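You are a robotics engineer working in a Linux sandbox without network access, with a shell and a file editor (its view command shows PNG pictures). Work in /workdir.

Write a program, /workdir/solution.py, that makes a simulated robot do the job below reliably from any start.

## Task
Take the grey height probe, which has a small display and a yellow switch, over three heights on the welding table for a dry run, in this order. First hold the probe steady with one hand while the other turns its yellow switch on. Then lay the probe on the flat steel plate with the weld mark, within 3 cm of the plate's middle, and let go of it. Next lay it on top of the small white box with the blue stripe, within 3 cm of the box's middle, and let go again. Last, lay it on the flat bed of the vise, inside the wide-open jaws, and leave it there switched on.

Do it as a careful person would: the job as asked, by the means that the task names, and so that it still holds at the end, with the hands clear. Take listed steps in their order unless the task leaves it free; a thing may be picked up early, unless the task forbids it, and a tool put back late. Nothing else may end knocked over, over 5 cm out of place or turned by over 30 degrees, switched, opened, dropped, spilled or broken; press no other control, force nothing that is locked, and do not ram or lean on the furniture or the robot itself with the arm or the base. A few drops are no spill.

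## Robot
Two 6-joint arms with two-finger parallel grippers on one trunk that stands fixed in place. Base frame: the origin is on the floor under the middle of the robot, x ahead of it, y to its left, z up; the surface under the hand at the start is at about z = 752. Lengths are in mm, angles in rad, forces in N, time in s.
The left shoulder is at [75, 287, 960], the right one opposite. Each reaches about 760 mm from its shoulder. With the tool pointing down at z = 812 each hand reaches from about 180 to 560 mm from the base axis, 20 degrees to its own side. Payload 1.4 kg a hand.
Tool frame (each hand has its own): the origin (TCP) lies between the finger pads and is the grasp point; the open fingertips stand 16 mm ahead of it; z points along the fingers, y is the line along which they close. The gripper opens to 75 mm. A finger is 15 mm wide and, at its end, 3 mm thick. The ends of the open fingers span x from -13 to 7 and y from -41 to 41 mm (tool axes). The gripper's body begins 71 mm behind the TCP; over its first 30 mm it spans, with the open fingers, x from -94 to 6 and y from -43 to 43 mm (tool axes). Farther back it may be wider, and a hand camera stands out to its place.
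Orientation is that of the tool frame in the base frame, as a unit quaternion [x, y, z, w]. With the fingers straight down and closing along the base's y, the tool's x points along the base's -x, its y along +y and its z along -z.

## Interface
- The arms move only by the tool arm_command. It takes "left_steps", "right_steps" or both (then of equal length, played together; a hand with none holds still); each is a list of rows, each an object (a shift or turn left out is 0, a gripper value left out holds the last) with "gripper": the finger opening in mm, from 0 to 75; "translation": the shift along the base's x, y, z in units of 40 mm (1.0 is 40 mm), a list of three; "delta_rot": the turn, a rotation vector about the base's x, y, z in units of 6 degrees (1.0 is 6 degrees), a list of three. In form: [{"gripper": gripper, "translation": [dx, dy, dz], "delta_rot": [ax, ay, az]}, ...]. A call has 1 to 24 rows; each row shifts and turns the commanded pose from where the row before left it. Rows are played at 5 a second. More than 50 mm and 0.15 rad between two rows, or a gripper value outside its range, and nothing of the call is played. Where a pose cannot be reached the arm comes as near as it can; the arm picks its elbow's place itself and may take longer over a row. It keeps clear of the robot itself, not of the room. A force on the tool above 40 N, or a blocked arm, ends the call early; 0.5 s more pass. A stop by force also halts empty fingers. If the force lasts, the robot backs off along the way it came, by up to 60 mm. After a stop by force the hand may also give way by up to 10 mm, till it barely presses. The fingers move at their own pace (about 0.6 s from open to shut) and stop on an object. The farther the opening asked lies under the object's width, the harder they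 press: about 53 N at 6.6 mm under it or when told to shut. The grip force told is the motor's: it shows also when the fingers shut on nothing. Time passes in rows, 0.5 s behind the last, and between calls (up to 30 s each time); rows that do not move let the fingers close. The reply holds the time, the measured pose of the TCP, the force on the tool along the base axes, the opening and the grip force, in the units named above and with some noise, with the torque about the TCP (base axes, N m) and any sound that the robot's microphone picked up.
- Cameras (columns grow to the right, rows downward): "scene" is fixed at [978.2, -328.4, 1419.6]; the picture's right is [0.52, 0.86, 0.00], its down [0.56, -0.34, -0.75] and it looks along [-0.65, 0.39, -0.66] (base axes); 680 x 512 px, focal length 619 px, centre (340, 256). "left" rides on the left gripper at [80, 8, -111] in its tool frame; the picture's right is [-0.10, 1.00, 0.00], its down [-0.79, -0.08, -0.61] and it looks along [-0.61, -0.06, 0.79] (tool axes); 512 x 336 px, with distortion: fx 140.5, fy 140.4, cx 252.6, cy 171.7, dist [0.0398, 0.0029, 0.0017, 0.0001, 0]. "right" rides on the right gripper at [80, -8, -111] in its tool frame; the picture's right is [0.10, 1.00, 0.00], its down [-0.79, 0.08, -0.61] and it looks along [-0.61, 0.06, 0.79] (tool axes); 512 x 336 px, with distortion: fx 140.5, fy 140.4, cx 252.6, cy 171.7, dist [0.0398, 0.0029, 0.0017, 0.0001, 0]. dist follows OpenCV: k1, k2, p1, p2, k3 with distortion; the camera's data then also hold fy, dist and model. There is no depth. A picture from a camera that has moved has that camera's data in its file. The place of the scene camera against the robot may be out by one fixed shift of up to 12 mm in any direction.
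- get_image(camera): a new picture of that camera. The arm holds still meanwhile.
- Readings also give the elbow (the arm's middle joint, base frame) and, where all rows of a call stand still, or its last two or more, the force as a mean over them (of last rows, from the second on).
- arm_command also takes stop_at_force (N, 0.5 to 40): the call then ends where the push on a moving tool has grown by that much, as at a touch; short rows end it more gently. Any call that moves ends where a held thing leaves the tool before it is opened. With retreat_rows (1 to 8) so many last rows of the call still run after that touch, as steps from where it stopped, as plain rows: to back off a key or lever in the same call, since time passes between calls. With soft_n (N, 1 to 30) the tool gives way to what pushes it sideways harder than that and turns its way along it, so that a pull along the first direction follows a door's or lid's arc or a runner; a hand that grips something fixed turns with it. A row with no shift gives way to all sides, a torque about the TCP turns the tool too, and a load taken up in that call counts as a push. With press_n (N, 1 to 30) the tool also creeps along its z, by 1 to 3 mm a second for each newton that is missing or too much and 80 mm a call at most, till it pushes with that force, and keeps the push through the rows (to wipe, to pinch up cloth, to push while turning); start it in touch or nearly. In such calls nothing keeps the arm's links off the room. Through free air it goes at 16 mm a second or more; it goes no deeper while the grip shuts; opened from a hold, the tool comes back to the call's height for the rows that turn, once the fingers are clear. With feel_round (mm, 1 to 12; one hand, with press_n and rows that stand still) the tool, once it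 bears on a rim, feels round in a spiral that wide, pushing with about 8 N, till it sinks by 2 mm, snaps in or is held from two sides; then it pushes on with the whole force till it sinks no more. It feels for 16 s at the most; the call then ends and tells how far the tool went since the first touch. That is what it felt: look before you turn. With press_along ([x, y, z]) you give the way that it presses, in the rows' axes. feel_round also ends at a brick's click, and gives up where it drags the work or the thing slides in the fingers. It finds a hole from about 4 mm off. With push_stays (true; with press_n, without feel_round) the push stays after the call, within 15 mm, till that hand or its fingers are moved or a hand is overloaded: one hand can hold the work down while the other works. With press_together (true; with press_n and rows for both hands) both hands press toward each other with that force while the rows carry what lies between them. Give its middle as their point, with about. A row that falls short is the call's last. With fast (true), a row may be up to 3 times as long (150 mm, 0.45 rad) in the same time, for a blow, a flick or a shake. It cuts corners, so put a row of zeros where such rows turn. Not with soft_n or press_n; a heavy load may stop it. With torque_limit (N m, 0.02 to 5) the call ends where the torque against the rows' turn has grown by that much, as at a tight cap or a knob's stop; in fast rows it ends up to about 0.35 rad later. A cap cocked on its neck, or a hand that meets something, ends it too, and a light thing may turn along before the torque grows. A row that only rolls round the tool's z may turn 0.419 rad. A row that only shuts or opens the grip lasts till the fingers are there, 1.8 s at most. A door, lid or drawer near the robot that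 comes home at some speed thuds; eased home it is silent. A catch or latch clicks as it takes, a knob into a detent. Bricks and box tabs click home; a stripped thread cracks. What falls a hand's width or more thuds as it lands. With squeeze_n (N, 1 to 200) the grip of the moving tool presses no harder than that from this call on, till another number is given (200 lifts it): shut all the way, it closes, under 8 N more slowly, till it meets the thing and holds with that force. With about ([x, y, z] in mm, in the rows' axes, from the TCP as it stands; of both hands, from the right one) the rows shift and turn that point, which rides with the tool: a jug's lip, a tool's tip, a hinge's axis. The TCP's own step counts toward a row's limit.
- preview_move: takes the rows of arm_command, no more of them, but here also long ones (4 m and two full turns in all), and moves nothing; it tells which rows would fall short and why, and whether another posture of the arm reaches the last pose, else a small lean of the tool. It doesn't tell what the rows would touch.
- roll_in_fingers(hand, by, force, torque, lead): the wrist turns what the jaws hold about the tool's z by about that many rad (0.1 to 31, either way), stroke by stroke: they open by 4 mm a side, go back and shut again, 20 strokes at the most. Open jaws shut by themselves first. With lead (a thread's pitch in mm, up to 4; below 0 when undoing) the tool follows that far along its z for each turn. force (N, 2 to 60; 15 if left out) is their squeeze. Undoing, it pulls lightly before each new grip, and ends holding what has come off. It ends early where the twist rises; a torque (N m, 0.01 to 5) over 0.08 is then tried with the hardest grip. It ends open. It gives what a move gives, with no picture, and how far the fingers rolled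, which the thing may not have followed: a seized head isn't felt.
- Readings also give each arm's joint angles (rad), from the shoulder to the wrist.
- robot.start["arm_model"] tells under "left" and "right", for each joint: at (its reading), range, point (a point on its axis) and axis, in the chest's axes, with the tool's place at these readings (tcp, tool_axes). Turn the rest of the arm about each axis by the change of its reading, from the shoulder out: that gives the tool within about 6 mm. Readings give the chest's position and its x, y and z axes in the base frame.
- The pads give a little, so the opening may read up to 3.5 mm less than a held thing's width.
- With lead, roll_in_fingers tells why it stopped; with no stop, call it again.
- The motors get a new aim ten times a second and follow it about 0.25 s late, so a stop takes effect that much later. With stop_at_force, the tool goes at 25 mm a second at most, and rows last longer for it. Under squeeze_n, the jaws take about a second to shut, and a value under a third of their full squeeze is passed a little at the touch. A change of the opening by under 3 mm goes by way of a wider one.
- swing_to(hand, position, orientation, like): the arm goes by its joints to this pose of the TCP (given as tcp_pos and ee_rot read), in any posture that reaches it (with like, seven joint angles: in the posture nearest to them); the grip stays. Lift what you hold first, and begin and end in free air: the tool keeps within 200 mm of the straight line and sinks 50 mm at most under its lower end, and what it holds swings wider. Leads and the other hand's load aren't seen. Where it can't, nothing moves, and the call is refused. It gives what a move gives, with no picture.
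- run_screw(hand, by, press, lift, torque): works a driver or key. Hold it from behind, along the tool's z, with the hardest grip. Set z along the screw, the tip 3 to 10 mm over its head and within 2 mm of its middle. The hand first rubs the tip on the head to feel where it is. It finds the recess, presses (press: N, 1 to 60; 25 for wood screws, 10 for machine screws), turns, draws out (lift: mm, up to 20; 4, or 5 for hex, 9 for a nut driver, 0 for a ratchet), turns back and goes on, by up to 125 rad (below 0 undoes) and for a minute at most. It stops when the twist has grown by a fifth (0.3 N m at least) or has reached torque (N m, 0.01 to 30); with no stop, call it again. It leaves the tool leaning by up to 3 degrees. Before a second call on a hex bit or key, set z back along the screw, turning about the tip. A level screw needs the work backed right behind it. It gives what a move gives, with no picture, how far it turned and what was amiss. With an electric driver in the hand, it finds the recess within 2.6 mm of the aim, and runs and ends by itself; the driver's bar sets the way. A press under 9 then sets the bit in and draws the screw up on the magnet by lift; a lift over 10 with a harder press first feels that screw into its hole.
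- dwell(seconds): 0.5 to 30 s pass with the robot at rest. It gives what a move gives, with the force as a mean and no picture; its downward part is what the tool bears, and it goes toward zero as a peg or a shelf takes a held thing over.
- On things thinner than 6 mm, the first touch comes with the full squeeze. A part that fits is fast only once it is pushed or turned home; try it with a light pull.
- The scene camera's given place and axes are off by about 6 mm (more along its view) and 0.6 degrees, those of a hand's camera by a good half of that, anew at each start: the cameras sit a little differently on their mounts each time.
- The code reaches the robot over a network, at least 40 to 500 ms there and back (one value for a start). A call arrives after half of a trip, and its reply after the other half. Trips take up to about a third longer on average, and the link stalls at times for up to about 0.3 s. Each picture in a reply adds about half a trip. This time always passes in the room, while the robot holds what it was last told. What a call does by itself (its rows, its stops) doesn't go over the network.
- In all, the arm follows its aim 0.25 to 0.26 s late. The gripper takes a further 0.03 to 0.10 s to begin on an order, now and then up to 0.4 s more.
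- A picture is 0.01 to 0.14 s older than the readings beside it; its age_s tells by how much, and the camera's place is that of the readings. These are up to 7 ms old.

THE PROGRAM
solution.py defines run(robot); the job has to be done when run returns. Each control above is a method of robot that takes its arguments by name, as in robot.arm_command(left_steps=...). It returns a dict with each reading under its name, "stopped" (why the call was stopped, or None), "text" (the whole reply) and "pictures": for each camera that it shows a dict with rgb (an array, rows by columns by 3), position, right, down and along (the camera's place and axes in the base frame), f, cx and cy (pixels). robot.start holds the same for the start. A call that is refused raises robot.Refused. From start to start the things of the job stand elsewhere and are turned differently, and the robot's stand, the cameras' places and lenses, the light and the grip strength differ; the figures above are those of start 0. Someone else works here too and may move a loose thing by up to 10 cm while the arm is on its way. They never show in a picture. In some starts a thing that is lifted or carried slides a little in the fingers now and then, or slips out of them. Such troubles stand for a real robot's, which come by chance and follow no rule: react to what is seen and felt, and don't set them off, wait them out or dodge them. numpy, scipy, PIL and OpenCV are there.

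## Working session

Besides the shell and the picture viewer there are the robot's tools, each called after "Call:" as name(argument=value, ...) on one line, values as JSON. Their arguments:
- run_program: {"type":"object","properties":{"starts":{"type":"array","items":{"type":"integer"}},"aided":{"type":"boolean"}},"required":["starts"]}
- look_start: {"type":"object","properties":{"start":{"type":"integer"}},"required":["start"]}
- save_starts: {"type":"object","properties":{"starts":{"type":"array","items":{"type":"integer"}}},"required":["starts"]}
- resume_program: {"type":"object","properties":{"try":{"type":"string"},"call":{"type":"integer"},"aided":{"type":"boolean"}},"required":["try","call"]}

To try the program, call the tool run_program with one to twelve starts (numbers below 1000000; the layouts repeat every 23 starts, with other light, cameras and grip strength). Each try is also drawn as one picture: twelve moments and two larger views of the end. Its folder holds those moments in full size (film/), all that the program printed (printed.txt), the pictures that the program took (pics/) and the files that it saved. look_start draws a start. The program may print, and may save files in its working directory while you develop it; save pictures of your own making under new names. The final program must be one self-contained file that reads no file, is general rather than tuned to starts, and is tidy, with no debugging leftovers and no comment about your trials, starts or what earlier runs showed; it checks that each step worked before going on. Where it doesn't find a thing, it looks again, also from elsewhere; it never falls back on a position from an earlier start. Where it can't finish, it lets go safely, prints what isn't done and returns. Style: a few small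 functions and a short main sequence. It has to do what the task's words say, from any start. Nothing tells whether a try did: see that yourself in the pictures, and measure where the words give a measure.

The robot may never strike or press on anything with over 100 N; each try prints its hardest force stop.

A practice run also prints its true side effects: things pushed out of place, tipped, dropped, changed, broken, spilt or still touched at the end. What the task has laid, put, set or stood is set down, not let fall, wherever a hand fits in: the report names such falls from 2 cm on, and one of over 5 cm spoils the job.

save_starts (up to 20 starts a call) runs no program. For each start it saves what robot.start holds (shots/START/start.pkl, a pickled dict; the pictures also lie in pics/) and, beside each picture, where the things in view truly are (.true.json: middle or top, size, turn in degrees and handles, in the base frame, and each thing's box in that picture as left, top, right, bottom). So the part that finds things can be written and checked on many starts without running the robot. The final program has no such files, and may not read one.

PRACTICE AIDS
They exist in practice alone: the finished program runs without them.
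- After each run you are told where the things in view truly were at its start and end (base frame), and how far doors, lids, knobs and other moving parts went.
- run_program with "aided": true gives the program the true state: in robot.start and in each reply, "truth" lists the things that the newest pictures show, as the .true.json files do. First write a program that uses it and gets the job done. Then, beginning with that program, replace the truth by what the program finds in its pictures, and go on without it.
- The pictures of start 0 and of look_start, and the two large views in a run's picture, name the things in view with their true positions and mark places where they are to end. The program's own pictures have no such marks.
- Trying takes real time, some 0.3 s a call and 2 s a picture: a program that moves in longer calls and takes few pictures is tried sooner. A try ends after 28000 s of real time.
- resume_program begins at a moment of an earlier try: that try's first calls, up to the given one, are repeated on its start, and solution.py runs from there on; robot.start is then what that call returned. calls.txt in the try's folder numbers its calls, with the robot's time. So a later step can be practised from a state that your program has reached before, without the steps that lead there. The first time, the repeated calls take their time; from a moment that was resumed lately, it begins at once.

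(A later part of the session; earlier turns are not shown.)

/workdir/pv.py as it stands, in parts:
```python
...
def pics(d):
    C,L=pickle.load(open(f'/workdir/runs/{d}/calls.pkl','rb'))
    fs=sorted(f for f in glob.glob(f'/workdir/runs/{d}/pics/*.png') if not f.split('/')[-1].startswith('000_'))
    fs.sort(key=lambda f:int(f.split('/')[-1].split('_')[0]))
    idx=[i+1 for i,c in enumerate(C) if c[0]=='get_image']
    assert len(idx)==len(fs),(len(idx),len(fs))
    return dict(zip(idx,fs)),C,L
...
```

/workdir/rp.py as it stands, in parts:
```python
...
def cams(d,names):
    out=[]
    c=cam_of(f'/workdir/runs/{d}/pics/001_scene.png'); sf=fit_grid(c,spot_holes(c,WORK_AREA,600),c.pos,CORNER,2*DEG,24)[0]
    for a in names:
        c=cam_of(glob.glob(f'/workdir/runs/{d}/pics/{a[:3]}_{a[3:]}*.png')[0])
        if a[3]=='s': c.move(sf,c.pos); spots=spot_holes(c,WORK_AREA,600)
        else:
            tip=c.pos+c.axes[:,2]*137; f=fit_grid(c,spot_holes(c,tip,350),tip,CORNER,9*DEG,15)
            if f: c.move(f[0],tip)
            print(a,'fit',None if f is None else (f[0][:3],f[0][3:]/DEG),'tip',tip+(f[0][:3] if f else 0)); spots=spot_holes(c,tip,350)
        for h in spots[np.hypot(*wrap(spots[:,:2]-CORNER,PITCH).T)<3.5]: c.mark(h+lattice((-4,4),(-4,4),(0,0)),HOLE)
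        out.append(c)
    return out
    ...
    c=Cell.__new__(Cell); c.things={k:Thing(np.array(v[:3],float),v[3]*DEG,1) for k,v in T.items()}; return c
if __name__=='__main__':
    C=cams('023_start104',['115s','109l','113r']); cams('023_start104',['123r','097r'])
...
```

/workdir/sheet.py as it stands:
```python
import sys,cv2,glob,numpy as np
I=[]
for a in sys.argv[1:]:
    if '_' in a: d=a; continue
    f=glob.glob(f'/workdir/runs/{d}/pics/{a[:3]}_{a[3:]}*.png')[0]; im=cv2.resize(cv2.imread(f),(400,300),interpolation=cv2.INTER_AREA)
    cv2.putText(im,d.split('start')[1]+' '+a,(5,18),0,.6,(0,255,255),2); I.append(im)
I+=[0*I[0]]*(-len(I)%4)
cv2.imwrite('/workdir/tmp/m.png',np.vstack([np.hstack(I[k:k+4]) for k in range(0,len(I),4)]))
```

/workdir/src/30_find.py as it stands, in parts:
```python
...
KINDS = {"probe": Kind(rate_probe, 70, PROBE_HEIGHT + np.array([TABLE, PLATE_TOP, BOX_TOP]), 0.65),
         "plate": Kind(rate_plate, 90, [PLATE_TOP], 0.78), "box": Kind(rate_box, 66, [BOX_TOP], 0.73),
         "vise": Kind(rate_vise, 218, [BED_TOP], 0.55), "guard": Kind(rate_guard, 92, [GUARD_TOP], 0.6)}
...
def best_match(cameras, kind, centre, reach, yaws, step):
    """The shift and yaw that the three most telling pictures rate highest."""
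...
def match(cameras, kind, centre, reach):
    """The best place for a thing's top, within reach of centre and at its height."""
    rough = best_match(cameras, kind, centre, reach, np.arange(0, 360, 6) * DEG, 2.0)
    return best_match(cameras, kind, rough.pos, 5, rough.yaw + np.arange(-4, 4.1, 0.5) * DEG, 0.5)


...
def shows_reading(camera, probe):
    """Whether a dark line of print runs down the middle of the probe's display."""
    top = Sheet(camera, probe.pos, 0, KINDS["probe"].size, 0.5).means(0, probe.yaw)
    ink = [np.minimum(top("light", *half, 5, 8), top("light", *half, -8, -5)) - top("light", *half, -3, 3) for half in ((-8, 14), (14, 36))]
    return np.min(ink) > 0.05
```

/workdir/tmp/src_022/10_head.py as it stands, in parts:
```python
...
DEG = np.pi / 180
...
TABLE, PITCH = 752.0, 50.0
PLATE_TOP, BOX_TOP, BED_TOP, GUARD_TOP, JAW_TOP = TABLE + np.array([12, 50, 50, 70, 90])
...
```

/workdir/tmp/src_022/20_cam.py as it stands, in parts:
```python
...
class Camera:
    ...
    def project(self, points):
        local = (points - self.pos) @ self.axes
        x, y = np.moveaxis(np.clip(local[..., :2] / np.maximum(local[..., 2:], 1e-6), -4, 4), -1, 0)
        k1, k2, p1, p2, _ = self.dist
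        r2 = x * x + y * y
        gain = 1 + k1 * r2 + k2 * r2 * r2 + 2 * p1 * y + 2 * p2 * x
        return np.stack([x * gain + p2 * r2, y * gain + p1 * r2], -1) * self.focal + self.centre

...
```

Call:
run_program(starts=[112,113,114,115,116,117,118,119])

```text
start 112: the program ran to its end; ended at 650 s after 338 calls; force stops 0; side effects: none; picture: runs/025_start112/film.png
truly, at the start (base frame, mm): laser height probe middle [698.0, 180.0, 767.0], turned 0.0 degrees; probe switch middle [642.0, 180.0, 789.0], turned to -0.0 degrees (shut 0.0, open 60.0); weld test plate middle [431.0, -19.0, 758.0], turned -161.0 degrees; nozzle box middle [460.0, -222.0, 777.0], turned -28.0 degrees; vise bed top [645.0, -39.0, 802.0], turned -90.0 degrees; clear spatter guard middle [572.0, -267.0, 787.0], turned -96.0 degrees; vise jaw middle [645.0, -133.0, 822.0], slid to 30.0 (shut -70.0, open 36.0)
truly, at the end (base frame, mm): laser height probe middle [654.0, -52.0, 817.0], turned -179.0 degrees; probe switch middle [710.0, -51.0, 839.0], turned to 60.0 degrees (shut 0.0, open 60.0); weld test plate middle [431.0, -19.0, 758.0], turned -161.0 degrees; nozzle box middle [460.0, -222.0, 777.0], turned -28.0 degrees; vise bed top [645.0, -39.0, 802.0], turned -90.0 degrees; CLEAR key middle [536.0, 551.0, 812.0], slid to -0.0 (shut 0.0, open 2.0); GAS key middle [553.0, 529.0, 812.0], slid to -0.0 (shut 0.0, open 2.0); HOLD key middle [571.0, 506.0, 812.0], slid to -0.0 (shut 0.0, open 2.0); clear spatter guard middle [572.0, -267.0, 787.0], turned -96.0 degrees; RUN key middle [589.0, 484.0, 812.0], slid to -0.0 (shut 0.0, open 2.0); pendant enabling button middle [605.0, 395.0, 796.0], slid to -0.0 (shut 0.0, open 3.0); HOME key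 middle [559.0, 569.0, 812.0], slid to -0.0 (shut 0.0, open 2.0); DEL key middle [576.0, 547.0, 812.0], slid to -0.0 (shut 0.0, open 2.0); REC key middle [594.0, 524.0, 812.0], slid to -0.0 (shut 0.0, open 2.0); SPEED key middle [611.0, 502.0, 812.0], slid to -0.0 (shut 0.0, open 2.0); Z plus key middle [582.0, 587.0, 812.0], slid to -0.0 (shut 0.0, open 2.0)
truly, parts that move: probe switch turns from 0 (shut) to 60 (open) degrees: -0 at the start, -0 to 60 on the way, 60 at the end; vise jaw slides from -70 (shut) to 36 (open) mm: 30 at the start, 30 to 30 on the way, 30 at the end; pendant enabling button slides from 0 (shut) to 3 (open) mm: -0 at the start, -0 to -0 on the way, -0 at the end; pendant stop button slides from 0 (shut) to 6 (open) mm: 0 at the start, 0 to 0 on the way, 0 at the end; RUN key slides from 0 (shut) to 2 (open) mm: -0 at the start, -0 to -0 on the way, -0 at the end; HOLD key slides from 0 (shut) to 2 (open) mm: -0 at the start, -0 to -0 on the way, -0 at the end; GAS key slides from 0 (shut) to 2 (open) mm: -0 at the start, -0 to -0 on the way, -0 at the end; SPEED key slides from 0 (shut) to 2 (open) mm: -0 at the start, -0 to -0 on the way, -0 at the end

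start 113: the program ran to its end; ended at 652 s after 360 calls; force stops 0; side effects: none; picture: runs/025_start113/film.png
truly, at the start (base frame, mm): laser height probe middle [486.0, -20.0, 767.0], turned 0.0 degrees; probe switch middle [431.0, -20.0, 789.0], turned to -0.0 degrees (shut 0.0, open 60.0); weld test plate middle [263.0, -260.0, 758.0], turned -164.0 degrees; nozzle box middle [421.0, -354.0, 777.0], turned 144.0 degrees; vise bed top [595.0, -210.0, 802.0], turned -90.0 degrees; CLEAR key middle [486.0, 451.0, 812.0], slid to -0.0 (shut 0.0, open 2.0); GAS key middle [503.0, 429.0, 812.0], slid to -0.0 (shut 0.0, open 2.0); HOLD key middle [521.0, 406.0, 812.0], slid to -0.0 (shut 0.0, open 2.0); RUN key middle [538.0, 384.0, 812.0], slid to -0.0 (shut 0.0, open 2.0); pendant enabling button middle [555.0, 295.0, 796.0], slid to -0.0 (shut 0.0, open 3.0); HOME key middle [509.0, 469.0, 812.0], slid to -0.0 (shut 0.0, open 2.0); DEL key middle [526.0, 447.0, 812.0], slid to -0.0 (shut 0.0, open 2.0); REC key middle [544.0, 424.0, 812.0], slid to -0.0 (shut 0.0, open 2.0); SPEED key middle [561.0, 402.0, 812.0], slid to -0.0 (shut 0.0, open 2.0); vise jaw middle [595.0, -304.0, 822.0], slid to 30.0 (shut -70.0, open 36.0); pendant stop button middle [610.0, 271.0, 836.0], slid to 0.0 (shut 0.0, open 6.0)
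truly, at the end (base frame, mm): laser height probe middle [597.0, -224.0, 817.0], turned 1.0 degrees; probe switch middle [542.0, -225.0, 839.0], turned to 60.0 degrees (shut 0.0, open 60.0); weld test plate middle [263.0, -260.0, 758.0], turned -164.0 degrees; nozzle box middle [421.0, -354.0, 777.0], turned 144.0 degrees; vise bed top [595.0, -210.0, 802.0], turned -90.0 degrees; CLEAR key middle [486.0, 451.0, 812.0], slid to -0.0 (shut 0.0, open 2.0); GAS key middle [503.0, 429.0, 812.0], slid to -0.0 (shut 0.0, open 2.0); HOLD key middle [521.0, 406.0, 812.0], slid to -0.0 (shut 0.0, open 2.0); HOME key middle [509.0, 469.0, 812.0], slid to -0.0 (shut 0.0, open 2.0); DEL key middle [526.0, 447.0, 812.0], slid to -0.0 (shut 0.0, open 2.0); RUN key middle [538.0, 384.0, 812.0], slid to -0.0 (shut 0.0, open 2.0); clear spatter guard middle [522.0, -438.0, 787.0], turned -96.0 degrees; REC key middle [544.0, 424.0, 812.0], slid to -0.0 (shut 0.0, open 2.0); Z plus key middle [532.0, 487.0, 812.0], slid to -0.0 (shut 0.0, open 2.0); Y plus key middle [549.0, 464.0, 812.0], slid to -0.0 (shut 0.0, open 2.0); SPEED key middle [561.0, 402.0, 812.0], slid to -0.0 (shut 0.0, open 2.0)
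truly, parts that move: probe switch turns from 0 (shut) to 60 (open) degrees: -0 at the start, -0 to 60 on the way, 60 at the end; CLEAR key slides from 0 (shut) to 2 (open) mm: -0 at the start, -0 to -0 on the way, -0 at the end; GAS key slides from 0 (shut) to 2 (open) mm: -0 at the start, -0 to -0 on the way, -0 at the end; HOLD key slides from 0 (shut) to 2 (open) mm: -0 at the start, -0 to -0 on the way, -0 at the end; RUN key slides from 0 (shut) to 2 (open) mm: -0 at the start, -0 to -0 on the way, -0 at the end; pendant enabling button slides from 0 (shut) to 3 (open) mm: -0 at the start, -0 to -0 on the way, -0 at the end; HOME key slides from 0 (shut) to 2 (open) mm: -0 at the start, -0 to -0 on the way, -0 at the end; DEL key slides from 0 (shut) to 2 (open) mm: -0 at the start, -0 to -0 on the way, -0 at the end

start 114: the program ran to its end; ended at 555 s after 271 calls; force stops 0; side effects: none; picture: runs/025_start114/film.png
truly, at the start (base frame, mm): laser height probe middle [705.0, 37.0, 767.0], turned 0.0 degrees; probe switch middle [649.0, 37.0, 789.0], turned to -0.0 degrees (shut 0.0, open 60.0); weld test plate middle [356.0, -83.0, 758.0], turned 20.0 degrees; nozzle box middle [397.0, -268.0, 777.0], turned -127.0 degrees; vise bed top [645.0, -139.0, 802.0], turned -90.0 degrees; CLEAR key middle [536.0, 501.0, 812.0], slid to -0.0 (shut 0.0, open 2.0); GAS key middle [553.0, 479.0, 812.0], slid to -0.0 (shut 0.0, open 2.0); HOME key middle [559.0, 519.0, 812.0], slid to -0.0 (shut 0.0, open 2.0); HOLD key middle [571.0, 456.0, 812.0], slid to -0.0 (shut 0.0, open 2.0); DEL key middle [576.0, 497.0, 812.0], slid to -0.0 (shut 0.0, open 2.0); RUN key middle [588.0, 434.0, 812.0], slid to -0.0 (shut 0.0, open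 2.0); Z plus key middle [582.0, 537.0, 812.0], slid to -0.0 (shut 0.0, open 2.0); REC key middle [594.0, 474.0, 812.0], slid to -0.0 (shut 0.0, open 2.0); Y plus key middle [599.0, 514.0, 812.0], slid to -0.0 (shut 0.0, open 2.0); SPEED key middle [611.0, 452.0, 812.0], slid to -0.0 (shut 0.0, open 2.0); X plus key middle [617.0, 492.0, 812.0], slid to -0.0 (shut 0.0, open 2.0)
truly, at the end (base frame, mm): laser height probe middle [658.0, -151.0, 817.0], turned 0.0 degrees; probe switch middle [602.0, -150.0, 839.0], turned to 60.0 degrees (shut 0.0, open 60.0); weld test plate middle [356.0, -83.0, 758.0], turned 20.0 degrees; nozzle box middle [397.0, -268.0, 777.0], turned -127.0 degrees; CLEAR key middle [536.0, 501.0, 812.0], slid to -0.0 (shut 0.0, open 2.0); GAS key middle [553.0, 479.0, 812.0], slid to -0.0 (shut 0.0, open 2.0); HOLD key middle [571.0, 456.0, 812.0], slid to -0.0 (shut 0.0, open 2.0); clear spatter guard middle [572.0, -367.0, 787.0], turned -96.0 degrees; HOME key middle [559.0, 519.0, 812.0], slid to -0.0 (shut 0.0, open 2.0); RUN key middle [588.0, 434.0, 812.0], slid to -0.0 (shut 0.0, open 2.0); DEL key middle [576.0, 497.0, 812.0], slid to -0.0 (shut 0.0, open 2.0); REC key middle [594.0, 474.0, 812.0], slid to -0.0 (shut 0.0, open 2.0); pendant enabling button middle [605.0, 345.0, 796.0], slid to -0.0 (shut 0.0, open 3.0); SPEED key middle [611.0, 452.0, 812.0], slid to -0.0 (shut 0.0, open 2.0); Z plus key middle [582.0, 537.0, 812.0], slid to -0.0 (shut 0.0, open 2.0); Y plus key middle [599.0, 514.0, 812.0], slid to -0.0 (shut 0.0, open 2.0)
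truly, parts that move: probe switch turns from 0 (shut) to 60 (open) degrees: -0 at the start, -0 to 60 on the way, 60 at the end; CLEAR key slides from 0 (shut) to 2 (open) mm: -0 at the start, -0 to -0 on the way, -0 at the end; GAS key slides from 0 (shut) to 2 (open) mm: -0 at the start, -0 to -0 on the way, -0 at the end; HOME key slides from 0 (shut) to 2 (open) mm: -0 at the start, -0 to -0 on the way, -0 at the end; HOLD key slides from 0 (shut) to 2 (open) mm: -0 at the start, -0 to -0 on the way, -0 at the end; DEL key slides from 0 (shut) to 2 (open) mm: -0 at the start, -0 to -0 on the way, -0 at the end; RUN key slides from 0 (shut) to 2 (open) mm: -0 at the start, -0 to -0 on the way, -0 at the end; Z plus key slides from 0 (shut) to 2 (open) mm: -0 at the start, -0 to -0 on the way, -0 at the end

start 115: the program ran to its end; ended at 644 s after 328 calls; force stops 0; side effects: none; picture: runs/025_start115/film.png
truly, at the start (base frame, mm): laser height probe middle [643.0, 39.0, 767.0], turned 0.0 degrees; probe switch middle [587.0, 39.0, 789.0], turned to -0.0 degrees (shut 0.0, open 60.0); weld test plate middle [363.0, 63.0, 758.0], turned -136.0 degrees; nozzle box middle [341.0, -147.0, 777.0], turned -84.0 degrees; vise bed top [645.0, -75.0, 802.0], turned -90.0 degrees; clear spatter guard middle [572.0, -303.0, 787.0], turned -96.0 degrees; vise jaw middle [645.0, -169.0, 822.0], slid to 30.0 (shut -70.0, open 36.0); machine vise middle [645.0, -133.0, 798.0], turned -90.0 degrees
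truly, at the end (base frame, mm): laser height probe middle [660.0, -87.0, 817.0], turned -179.0 degrees; probe switch middle [715.0, -87.0, 839.0], turned to 60.0 degrees (shut 0.0, open 60.0); weld test plate middle [352.0, -1.0, 758.0], turned -137.0 degrees; nozzle box middle [341.0, -147.0, 777.0], turned -84.0 degrees; vise bed top [645.0, -75.0, 802.0], turned -90.0 degrees; CLEAR key middle [536.0, 501.0, 812.0], slid to -0.0 (shut 0.0, open 2.0); GAS key middle [553.0, 479.0, 812.0], slid to -0.0 (shut 0.0, open 2.0); HOLD key middle [571.0, 456.0, 812.0], slid to -0.0 (shut 0.0, open 2.0); HOME key middle [559.0, 519.0, 812.0], slid to -0.0 (shut 0.0, open 2.0); RUN key middle [588.0, 434.0, 812.0], slid to -0.0 (shut 0.0, open 2.0); clear spatter guard middle [572.0, -303.0, 787.0], turned -96.0 degrees; DEL key middle [576.0, 497.0, 812.0], slid to -0.0 (shut 0.0, open 2.0); REC key middle [594.0, 474.0, 812.0], slid to -0.0 (shut 0.0, open 2.0); pendant enabling button middle [605.0, 345.0, 796.0], slid to -0.0 (shut 0.0, open 3.0); SPEED key middle [611.0, 452.0, 812.0], slid to -0.0 (shut 0.0, open 2.0); Z plus key middle [582.0, 537.0, 812.0], slid to -0.0 (shut 0.0, open 2.0)
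truly, parts that move: probe switch turns from 0 (shut) to 60 (open) degrees: -0 at the start, -0 to 60 on the way, 60 at the end; vise jaw slides from -70 (shut) to 36 (open) mm: 30 at the start, 30 to 30 on the way, 30 at the end; pendant enabling button slides from 0 (shut) to 3 (open) mm: -0 at the start, -0 to -0 on the way, -0 at the end; pendant stop button slides from 0 (shut) to 6 (open) mm: 0 at the start, 0 to 0 on the way, 0 at the end; RUN key slides from 0 (shut) to 2 (open) mm: -0 at the start, -0 to -0 on the way, -0 at the end; HOLD key slides from 0 (shut) to 2 (open) mm: -0 at the start, -0 to -0 on the way, -0 at the end; GAS key slides from 0 (shut) to 2 (open) mm: -0 at the start, -0 to -0 on the way, -0 at the end; SPEED key slides from 0 (shut) to 2 (open) mm: -0 at the start, -0 to -0 on the way, -0 at the end

start 116: the program ran to its end; ended at 484 s after 264 calls; force stops 0; side effects: none; picture: runs/025_start116/film.png
truly, at the start (base frame, mm): laser height probe middle [678.0, 80.0, 767.0], turned 0.0 degrees; probe switch middle [623.0, 80.0, 789.0], turned to -0.0 degrees (shut 0.0, open 60.0); weld test plate middle [287.0, 16.0, 758.0], turned -166.0 degrees; nozzle box middle [425.0, -220.0, 777.0], turned -68.0 degrees; vise bed top [649.0, -41.0, 802.0], turned -90.0 degrees; CLEAR key middle [436.0, 451.0, 812.0], slid to -0.0 (shut 0.0, open 2.0); GAS key middle [453.0, 429.0, 812.0], slid to -0.0 (shut 0.0, open 2.0); HOME key middle [459.0, 469.0, 812.0], slid to -0.0 (shut 0.0, open 2.0); DEL key middle [476.0, 447.0, 812.0], slid to -0.0 (shut 0.0, open 2.0); HOLD key middle [471.0, 406.0, 812.0], slid to -0.0 (shut 0.0, open 2.0); Z plus key middle [481.0, 487.0, 812.0], slid to -0.0 (shut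 0.0, open 2.0); REC key middle [494.0, 424.0, 812.0], slid to -0.0 (shut 0.0, open 2.0); Y plus key middle [499.0, 465.0, 812.0], slid to -0.0 (shut 0.0, open 2.0); RUN key middle [488.0, 384.0, 812.0], slid to -0.0 (shut 0.0, open 2.0); Z minus key middle [504.0, 505.0, 812.0], slid to -0.0 (shut 0.0, open 2.0); X plus key middle [517.0, 442.0, 812.0], slid to -0.0 (shut 0.0, open 2.0)
truly, at the end (base frame, mm): laser height probe middle [658.0, -50.0, 817.0], turned 0.0 degrees; probe switch middle [602.0, -50.0, 839.0], turned to 60.0 degrees (shut 0.0, open 60.0); weld test plate middle [287.0, 16.0, 758.0], turned -166.0 degrees; nozzle box middle [425.0, -220.0, 777.0], turned -68.0 degrees; vise bed top [649.0, -41.0, 802.0], turned -90.0 degrees; CLEAR key middle [436.0, 451.0, 812.0], slid to -0.0 (shut 0.0, open 2.0); GAS key middle [453.0, 429.0, 812.0], slid to -0.0 (shut 0.0, open 2.0); HOLD key middle [471.0, 406.0, 812.0], slid to -0.0 (shut 0.0, open 2.0); HOME key middle [459.0, 469.0, 812.0], slid to -0.0 (shut 0.0, open 2.0); DEL key middle [476.0, 447.0, 812.0], slid to -0.0 (shut 0.0, open 2.0); RUN key middle [488.0, 384.0, 812.0], slid to -0.0 (shut 0.0, open 2.0); REC key middle [494.0, 424.0, 812.0], slid to -0.0 (shut 0.0, open 2.0); Z plus key middle [481.0, 487.0, 812.0], slid to -0.0 (shut 0.0, open 2.0); SPEED key middle [511.0, 402.0, 812.0], slid to -0.0 (shut 0.0, open 2.0); Y plus key middle [499.0, 465.0, 812.0], slid to -0.0 (shut 0.0, open 2.0); X plus key middle [517.0, 442.0, 812.0], slid to -0.0 (shut 0.0, open 2.0)
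truly, parts that move: probe switch turns from 0 (shut) to 60 (open) degrees: -0 at the start, -0 to 60 on the way, 60 at the end; CLEAR key slides from 0 (shut) to 2 (open) mm: -0 at the start, -0 to -0 on the way, -0 at the end; GAS key slides from 0 (shut) to 2 (open) mm: -0 at the start, -0 to -0 on the way, -0 at the end; HOME key slides from 0 (shut) to 2 (open) mm: -0 at the start, -0 to -0 on the way, -0 at the end; DEL key slides from 0 (shut) to 2 (open) mm: -0 at the start, -0 to -0 on the way, -0 at the end; HOLD key slides from 0 (shut) to 2 (open) mm: -0 at the start, -0 to -0 on the way, -0 at the end; Z plus key slides from 0 (shut) to 2 (open) mm: -0 at the start, -0 to -0 on the way, -0 at the end; REC key slides from 0 (shut) to 2 (open) mm: -0 at the start, -0 to -0 on the way, -0 at the end

start 117: the program ran to its end; ended at 507 s after 267 calls; force stops 0; side effects: none; picture: runs/025_start117/film.png
truly, at the start (base frame, mm): laser height probe middle [541.0, 196.0, 767.0], turned 0.0 degrees; probe switch middle [486.0, 196.0, 789.0], turned to -0.0 degrees (shut 0.0, open 60.0); weld test plate middle [262.0, 10.0, 758.0], turned 32.0 degrees; nozzle box middle [261.0, -184.0, 777.0], turned 131.0 degrees; vise bed top [492.0, 9.0, 802.0], turned -90.0 degrees; vise screw middle [492.0, -263.0, 821.0], turned to 2700.0 degrees (shut 0.0, open 360.0); clear spatter guard middle [419.0, -219.0, 787.0], turned -96.0 degrees; vise jaw middle [492.0, -85.0, 822.0], slid to 30.0 (shut -70.0, open 36.0); machine vise middle [492.0, -49.0, 798.0], turned -90.0 degrees; CLEAR key middle [486.0, 501.0, 812.0], slid to -0.0 (shut 0.0, open 2.0); GAS key middle [503.0, 479.0, 812.0], slid to -0.0 (shut 0.0, open 2.0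); HOME key middle [509.0, 519.0, 812.0], slid to -0.0 (shut 0.0, open 2.0); HOLD key middle [521.0, 456.0, 812.0], slid to -0.0 (shut 0.0, open 2.0); DEL key middle [526.0, 497.0, 812.0], slid to -0.0 (shut 0.0, open 2.0); Z plus key middle [531.0, 537.0, 812.0], slid to -0.0 (shut 0.0, open 2.0); REC key middle [544.0, 474.0, 812.0], slid to -0.0 (shut 0.0, open 2.0)
truly, at the end (base frame, mm): laser height probe middle [494.0, -5.0, 817.0], turned -1.0 degrees; probe switch middle [438.0, -4.0, 839.0], turned to 60.0 degrees (shut 0.0, open 60.0); weld test plate middle [262.0, 10.0, 758.0], turned 32.0 degrees; nozzle box middle [261.0, -184.0, 777.0], turned 131.0 degrees; vise bed top [492.0, 9.0, 802.0], turned -90.0 degrees; clear spatter guard middle [419.0, -219.0, 787.0], turned -96.0 degrees; vise screw middle [492.0, -263.0, 821.0], turned to 2700.0 degrees (shut 0.0, open 360.0); CLEAR key middle [486.0, 501.0, 812.0], slid to -0.0 (shut 0.0, open 2.0); GAS key middle [503.0, 479.0, 812.0], slid to -0.0 (shut 0.0, open 2.0); HOLD key middle [521.0, 456.0, 812.0], slid to -0.0 (shut 0.0, open 2.0); RUN key middle [538.0, 434.0, 812.0], slid to -0.0 (shut 0.0, open 2.0); HOME key middle [509.0, 519.0, 812.0], slid to -0.0 (shut 0.0, open 2.0); DEL key middle [526.0, 497.0, 812.0], slid to -0.0 (shut 0.0, open 2.0); REC key middle [544.0, 474.0, 812.0], slid to -0.0 (shut 0.0, open 2.0); pendant enabling button middle [555.0, 345.0, 796.0], slid to -0.0 (shut 0.0, open 3.0); SPEED key middle [561.0, 452.0, 812.0], slid to -0.0 (shut 0.0, open 2.0)
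truly, parts that move: probe switch turns from 0 (shut) to 60 (open) degrees: -0 at the start, -0 to 60 on the way, 60 at the end; vise screw turns from 0 (shut) to 360 (open) degrees: 2700 at the start, 2700 to 2700 on the way, 2700 at the end; vise jaw slides from -70 (shut) to 36 (open) mm: 30 at the start, 30 to 30 on the way, 30 at the end; CLEAR key slides from 0 (shut) to 2 (open) mm: -0 at the start, -0 to -0 on the way, -0 at the end; GAS key slides from 0 (shut) to 2 (open) mm: -0 at the start, -0 to -0 on the way, -0 at the end; HOME key slides from 0 (shut) to 2 (open) mm: -0 at the start, -0 to -0 on the way, -0 at the end; HOLD key slides from 0 (shut) to 2 (open) mm: -0 at the start, -0 to -0 on the way, -0 at the end; DEL key slides from 0 (shut) to 2 (open) mm: -0 at the start, -0 to -0 on the way, -0 at the end

start 118: the program ran to its end; ended at 758 s after 349 calls; force stops 0; side effects: none; picture: runs/025_start118/film.png
truly, at the start (base frame, mm): laser height probe middle [486.0, 226.0, 767.0], turned 0.0 degrees; probe switch middle [430.0, 226.0, 789.0], turned to -0.0 degrees (shut 0.0, open 60.0); weld test plate middle [380.0, 114.0, 758.0], turned 163.0 degrees; nozzle box middle [372.0, -217.0, 777.0], turned -35.0 degrees; vise bed top [603.0, 9.0, 802.0], turned -90.0 degrees; clear spatter guard middle [530.0, -219.0, 787.0], turned -96.0 degrees; vise jaw middle [603.0, -85.0, 822.0], slid to 30.0 (shut -70.0, open 36.0); machine vise middle [603.0, -49.0, 798.0], turned -90.0 degrees; pendant enabling button middle [655.0, 345.0, 796.0], slid to -0.0 (shut 0.0, open 3.0); vise screw middle [603.0, -263.0, 821.0], turned to 2700.0 degrees (shut 0.0, open 360.0); HOLD key middle [621.0, 456.0, 812.0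], slid to -0.0 (shut 0.0, open 2.0); GAS key middle [603.0, 479.0, 812.0], slid to -0.0 (shut 0.0, open 2.0); RUN key middle [638.0, 434.0, 812.0], slid to -0.0 (shut 0.0, open 2.0); CLEAR key middle [586.0, 501.0, 812.0], slid to -0.0 (shut 0.0, open 2.0); pendant stop button middle [711.0, 321.0, 836.0], slid to 0.0 (shut 0.0, open 6.0)
truly, at the end (base frame, mm): laser height probe middle [611.0, -9.0, 817.0], turned -178.0 degrees; probe switch middle [666.0, -8.0, 839.0], turned to 60.0 degrees (shut 0.0, open 60.0); weld test plate middle [380.0, 114.0, 758.0], turned 163.0 degrees; nozzle box middle [372.0, -217.0, 777.0], turned -35.0 degrees; vise bed top [603.0, 9.0, 802.0], turned -90.0 degrees; clear spatter guard middle [530.0, -219.0, 787.0], turned -96.0 degrees; CLEAR key middle [586.0, 501.0, 812.0], slid to -0.0 (shut 0.0, open 2.0); GAS key middle [603.0, 479.0, 812.0], slid to -0.0 (shut 0.0, open 2.0); vise screw middle [603.0, -263.0, 821.0], turned to 2700.0 degrees (shut 0.0, open 360.0); HOLD key middle [621.0, 456.0, 812.0], slid to -0.0 (shut 0.0, open 2.0); HOME key middle [609.0, 519.0, 812.0], slid to -0.0 (shut 0.0, open 2.0); RUN key middle [638.0, 434.0, 812.0], slid to -0.0 (shut 0.0, open 2.0); DEL key middle [626.0, 497.0, 812.0], slid to -0.0 (shut 0.0, open 2.0); REC key middle [644.0, 474.0, 812.0], slid to -0.0 (shut 0.0, open 2.0); pendant enabling button middle [655.0, 345.0, 796.0], slid to -0.0 (shut 0.0, open 3.0); Z plus key middle [632.0, 537.0, 812.0], slid to -0.0 (shut 0.0, open 2.0)
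truly, parts that move: probe switch turns from 0 (shut) to 60 (open) degrees: -0 at the start, -0 to 60 on the way, 60 at the end; vise jaw slides from -70 (shut) to 36 (open) mm: 30 at the start, 30 to 30 on the way, 30 at the end; pendant enabling button slides from 0 (shut) to 3 (open) mm: -0 at the start, -0 to -0 on the way, -0 at the end; vise screw turns from 0 (shut) to 360 (open) degrees: 2700 at the start, 2700 to 2700 on the way, 2700 at the end; HOLD key slides from 0 (shut) to 2 (open) mm: -0 at the start, -0 to -0 on the way, -0 at the end; GAS key slides from 0 (shut) to 2 (open) mm: -0 at the start, -0 to -0 on the way, -0 at the end; RUN key slides from 0 (shut) to 2 (open) mm: -0 at the start, -0 to -0 on the way, -0 at the end; CLEAR key slides from 0 (shut) to 2 (open) mm: -0 at the start, -0 to -0 on the way, -0 at the end

start 119: the program ran to its end; ended at 554 s after 273 calls; force stops 0; side effects: none; picture: runs/025_start119/film.png
truly, at the start (base frame, mm): laser height probe middle [615.0, 135.0, 767.0], turned 0.0 degrees; probe switch middle [560.0, 135.0, 789.0], turned to -0.0 degrees (shut 0.0, open 60.0); weld test plate middle [318.0, 0.0, 758.0], turned 87.0 degrees; nozzle box middle [377.0, -184.0, 777.0], turned -153.0 degrees; vise bed top [550.0, -41.0, 802.0], turned -90.0 degrees; clear spatter guard middle [477.0, -269.0, 787.0], turned -96.0 degrees; CLEAR key middle [536.0, 451.0, 812.0], slid to -0.0 (shut 0.0, open 2.0); vise jaw middle [550.0, -135.0, 822.0], slid to 30.0 (shut -70.0, open 36.0); GAS key middle [553.0, 429.0, 812.0], slid to -0.0 (shut 0.0, open 2.0); HOME key middle [559.0, 469.0, 812.0], slid to -0.0 (shut 0.0, open 2.0); machine vise middle [550.0, -99.0, 798.0], turned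 -90.0 degrees; DEL key middle [576.0, 447.0, 812.0], slid to -0.0 (shut 0.0, open 2.0); HOLD key middle [571.0, 406.0, 812.0], slid to -0.0 (shut 0.0, open 2.0); Z plus key middle [581.0, 487.0, 812.0], slid to -0.0 (shut 0.0, open 2.0); vise screw middle [550.0, -313.0, 821.0], turned to 2700.0 degrees (shut 0.0, open 360.0); REC key middle [594.0, 424.0, 812.0], slid to -0.0 (shut 0.0, open 2.0)
truly, at the end (base frame, mm): laser height probe middle [552.0, -52.0, 817.0], turned 180.0 degrees; probe switch middle [607.0, -52.0, 839.0], turned to 60.0 degrees (shut 0.0, open 60.0); weld test plate middle [318.0, 0.0, 758.0], turned 87.0 degrees; nozzle box middle [377.0, -184.0, 777.0], turned -153.0 degrees; vise bed top [550.0, -41.0, 802.0], turned -90.0 degrees; clear spatter guard middle [477.0, -269.0, 787.0], turned -96.0 degrees; CLEAR key middle [536.0, 451.0, 812.0], slid to -0.0 (shut 0.0, open 2.0); GAS key middle [553.0, 429.0, 812.0], slid to -0.0 (shut 0.0, open 2.0); vise screw middle [550.0, -313.0, 821.0], turned to 2700.0 degrees (shut 0.0, open 360.0); HOLD key middle [571.0, 406.0, 812.0], slid to -0.0 (shut 0.0, open 2.0); HOME key middle [559.0, 469.0, 812.0], slid to -0.0 (shut 0.0, open 2.0); DEL key middle [576.0, 447.0, 812.0], slid to -0.0 (shut 0.0, open 2.0); RUN key middle [588.0, 384.0, 812.0], slid to -0.0 (shut 0.0, open 2.0); REC key middle [594.0, 424.0, 812.0], slid to -0.0 (shut 0.0, open 2.0); Z plus key middle [581.0, 487.0, 812.0], slid to -0.0 (shut 0.0, open 2.0); Y plus key middle [599.0, 465.0, 812.0], slid to -0.0 (shut 0.0, open 2.0)
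truly, parts that move: probe switch turns from 0 (shut) to 60 (open) degrees: -0 at the start, -0 to 60 on the way, 60 at the end; CLEAR key slides from 0 (shut) to 2 (open) mm: -0 at the start, -0 to -0 on the way, -0 at the end; vise jaw slides from -70 (shut) to 36 (open) mm: 30 at the start, 30 to 30 on the way, 30 at the end; GAS key slides from 0 (shut) to 2 (open) mm: -0 at the start, -0 to -0 on the way, -0 at the end; HOME key slides from 0 (shut) to 2 (open) mm: -0 at the start, -0 to -0 on the way, -0 at the end; DEL key slides from 0 (shut) to 2 (open) mm: -0 at the start, -0 to -0 on the way, -0 at the end; HOLD key slides from 0 (shut) to 2 (open) mm: -0 at the start, -0 to -0 on the way, -0 at the end; Z plus key slides from 0 (shut) to 2 (open) mm: -0 at the start, -0 to -0 on the way, -0 at the end
```

```bash
cd /workdir; cat > chk.py <<'EOF'
"""offline check of unaided runs: where the probe lies in each scene picture taken with both hands parked"""
from rp import *
from multiprocessing import Pool
np.set_printoptions(precision=0)
def check(d):
    N=[os.path.basename(f)[:5].replace('_','') for f in sorted(glob.glob(f'/workdir/runs/{d}/pics/*.png'))]
    parked=[n for k,n in enumerate(N) if k>5 and n[3]=='s' and N[k-1][3]=='r' and N[k-2][3] in'lr' and int(n[:3])-int(N[k-1][:3])>1]
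    out=[]; last={}; tiles={}
    for n,c in zip(parked,cams(d,parked)):
        for k,l in (('plate',.72),('box',.7)):
            t=match([c],k,last[k].pos,110) if k in last else match([c],k,np.r_[400,-100,KINDS[k].tops[0]],360)
            if k not in last or t.score>l: 
                if k in last and np.linalg.norm(t.pos-last[k].pos)>15: out.append(f'[{k} moved {np.linalg.norm(t.pos-last[k].pos):.0f}]')
                last[k]=t
        p=best_match([c],'probe',np.r_[480,-80,800],400,np.arange(0,360,8)*DEG,3); ray=p.pos-c.pos; on='table'; z=TABLE
        at=lambda z: c.pos+ray*(z+30-c.pos[2])/ray[2]
        for k,zz,r in (('plate',PLATE_TOP,50),('box',BOX_TOP,40)):
            if np.hypot(*(at(zz)-last[k].pos)[:2])<r: on,z=k,zz
        if n==parked[-1]: on,z='end',BED_TOP
        P=match([c],'probe',at(z),12)
        if P.score<.55: out.append(f'{n[:3]}:?'); continue
        if on in last:
            u,v=c.project(P.pos).astype(int); im=cv2.copyMakeBorder(c.rgb,100,100,100,100,0)[v+30:v+170,u+20:u+180,::-1].copy(); cv2.putText(im,f'{d.split("start")[1]} #{n}',(2,12),0,.42,(0,255,255),1); tiles.setdefault(on,im)
        off=f' off {np.hypot(*(P.pos-last[on].pos)[:2]):.0f}' if on in last else f' {P.pos[0]:.0f},{P.pos[1]:.0f}'
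        out.append(f'{n[:3]}:{on}{off}{" ON" if shows_reading(c,P) else ""}')
    return d+'  '+' | '.join(out),np.vstack([tiles.get(k,np.zeros((140,160,3),np.uint8)) for k in('plate','box')])
if __name__=='__main__':
    D=[os.path.basename(d) for a in sys.argv[1:] for d in sorted(glob.glob(f'/workdir/runs/{a}*'))]; I=[]
    with Pool(2) as p:
        for r,im in p.imap(check,D): print(r,flush=True); I.append(im)
    cv2.imwrite('/workdir/tmp/chk.png',np.hstack(I))
EOF
OMP_NUM_THREADS=1 python3 chk.py 025; for s in 112 113 115 118; do ls runs/025_start$s/pics/*.png | xargs -n1 basename | sed 's/_scene.png/s/;s/_left.png/l/;s/_right.png/r/' | tail -n +16 | tr '\n' ' '; echo; done
```

```text
025_start112  030:table 697,180 | 091:table 359,145 | 120:table 422,148 | 171:table 400,265 | 221:table 401,266 ON | 273:plate off 2 ON | 321:box off 2 ON | 366:end 654,-51 ON
025_start113  030:table 487,-19 | 092:table 339,-37 | 122:table 276,23 | 175:table 436,187 | 229:table 436,186 ON | 297:plate off 2 ON | 342:box off 2 ON | 390:end 597,-223 ON
025_start114  032:table 704,38 | 096:table 407,139 | 148:table 408,139 ON | 210:plate off 3 ON | 255:box off 3 ON | 302:end 657,-149 ON
025_start115  030:table 641,40 | [plate moved 65] | 112:table 471,-155 | 134:table 469,-155 | 168:table 471,-156 ON | 230:plate off 2 ON | 261:table 280,-29 ON | 311:box off 5 ON | 359:end 658,-87 ON
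025_start116  030:table 678,80 | 092:table 400,204 | 144:table 399,205 ON | 198:plate off 2 ON | 247:box off 3 ON | 292:end 657,-50 ON
025_start117  030:table 542,196 | 089:table 419,196 | 143:table 420,198 ON | 205:plate off 1 ON | 250:box off 3 ON | 295:end 493,-5 ON
025_start118  032:table 484,227 | 102:table 447,-4 | 124:table 365,-55 | 177:table 407,280 | 231:table 406,281 ON | 283:plate off 5 ON | 333:box off 3 ON | 380:end 610,-9 ON
025_start119  032:table 615,135 | 095:table 382,182 | 145:table 381,183 ON | 206:plate off 1 ON | 226:table 389,-150 | 252:box off 3 ON | 303:end 551,-52 ON
031s 037s 038l 054l 085l 089r 091s 096s 097r 114l 118r 120s 121s 126s 127l 137l 165l 169r 171s 177s 178r 187s 188l 194l 216l 219r 221s 222s 225s 226l 236s 237l 239s 240l 268l 271r 273s 277s 278r 289s 290r 292s 293r 316l 319r 321s 324s 325r 336r 361l 364r 366s 367s 
031s 037s 038l 052l 086l 090r 092s 097s 098r 116l 119r 122s 123s 128s 129l 140l 169l 173r 175s 180s 181r 196s 197l 203l 224l 227r 229s 230s 234s 235l 247s 248l 250s 251l 253l 292l 295r 297s 300s 301r 312s 313r 315s 316r 336l 340r 342s 345s 346r 361r 385l 388r 390s 391s 
031s 037s 038l 057l 106l 110r 112s 117s 118r 120r 134s 135l 141l 163l 166r 168s 169s 173s 174r 185s 186r 188s 189r 191s 192r 225l 228r 230s 234s 235r 256l 259r 261s 266s 267r 280s 281r 283s 284r 306l 309r 311s 315s 316r 327r 353l 357r 359s 360s 
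033s 039s 040l 053l 096l 100r 102s 107s 108r 118l 122r 124s 125s 130s 131l 144l 172l 175r 177s 183s 184r 195s 196l 203l 226l 229r 231s 232s 235s 236l 246s 247l 249s 250l 278l 281r 283s 288s 289r 303s 304r 306s 307r 327l 331r 333s 337s 338l 350l 375l 378r 380s 381s 
```

View /workdir/tmp/chk.png

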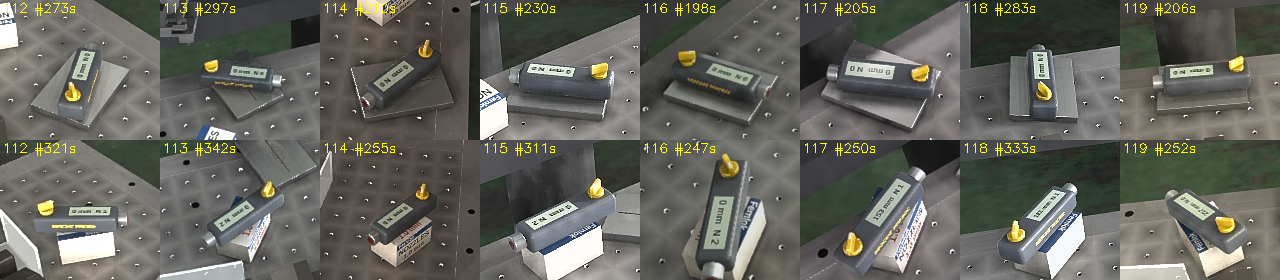

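```bash
cd /workdir; python3 sheet.py 025_start112 091s 096s 097r 120s 025_start113 092s 097s 098r 122s 025_start115 037s 112s 234s 261s; for s in 112 113; do sed -n '74,100p' runs/025_start$s/calls.txt | awk '{printf "%s:%s:%s ",$1,$2,substr($4,1,1)}'; echo; done; sed -n '28,96p' runs/025_start115/calls.txt | awk '{printf "%.0f%s ",$2,substr($4,1,1)}'
```

```text
74:163.6:g 75:167.5:a 76:167.6:g 77:173.9:a 78:179.7:a 79:183.2:a 80:183.3:g 81:183.7:g 82:184.9:a 83:185.8:a 84:186.6:a 85:187.4:a 86:188.3:a 87:189.9:a 88:191.4:a 89:192.3:a 90:193.3:a 91:194.2:a 92:195.1:a 93:200.9:a 94:204.3:a 95:207.8:a 96:207.9:g 97:211.9:a 98:215.8:a 99:216.1:g 100:220.0:a 
74:158.4:a 75:158.4:g 76:162.3:a 77:162.3:g 78:169.3:a 79:175.1:a 80:175.9:a 81:176.0:g 82:176.3:g 83:177.4:a 84:178.3:a 85:179.1:a 86:180.1:a 87:181.1:a 88:182.1:a 89:183.6:a 90:185.0:a 91:186.0:a 92:187.0:a 93:188.0:a 94:188.8:a 95:194.5:a 96:195.3:a 97:199.1:a 98:199.1:g 99:202.9:a 100:206.7:a 
100a 100g 101g 102a 103a 104a 105a 106a 107a 108a 109a 110a 111a 112a 118a 124a 126a 126g 127a 128a 129a 130a 131a 132a 133a 134a 135a 136a 137a 138a 138a 139a 141a 142a 143a 144a 145a 146a 147a 148a 149a 150a 152a 153a 154a 155a 156a 157a 158a 159a 160a 161a 162a 163a 164a 165a 171a 176a 180a 184a 184g 188a 192a 192g 196a 197g 204a 210a 212a 
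```

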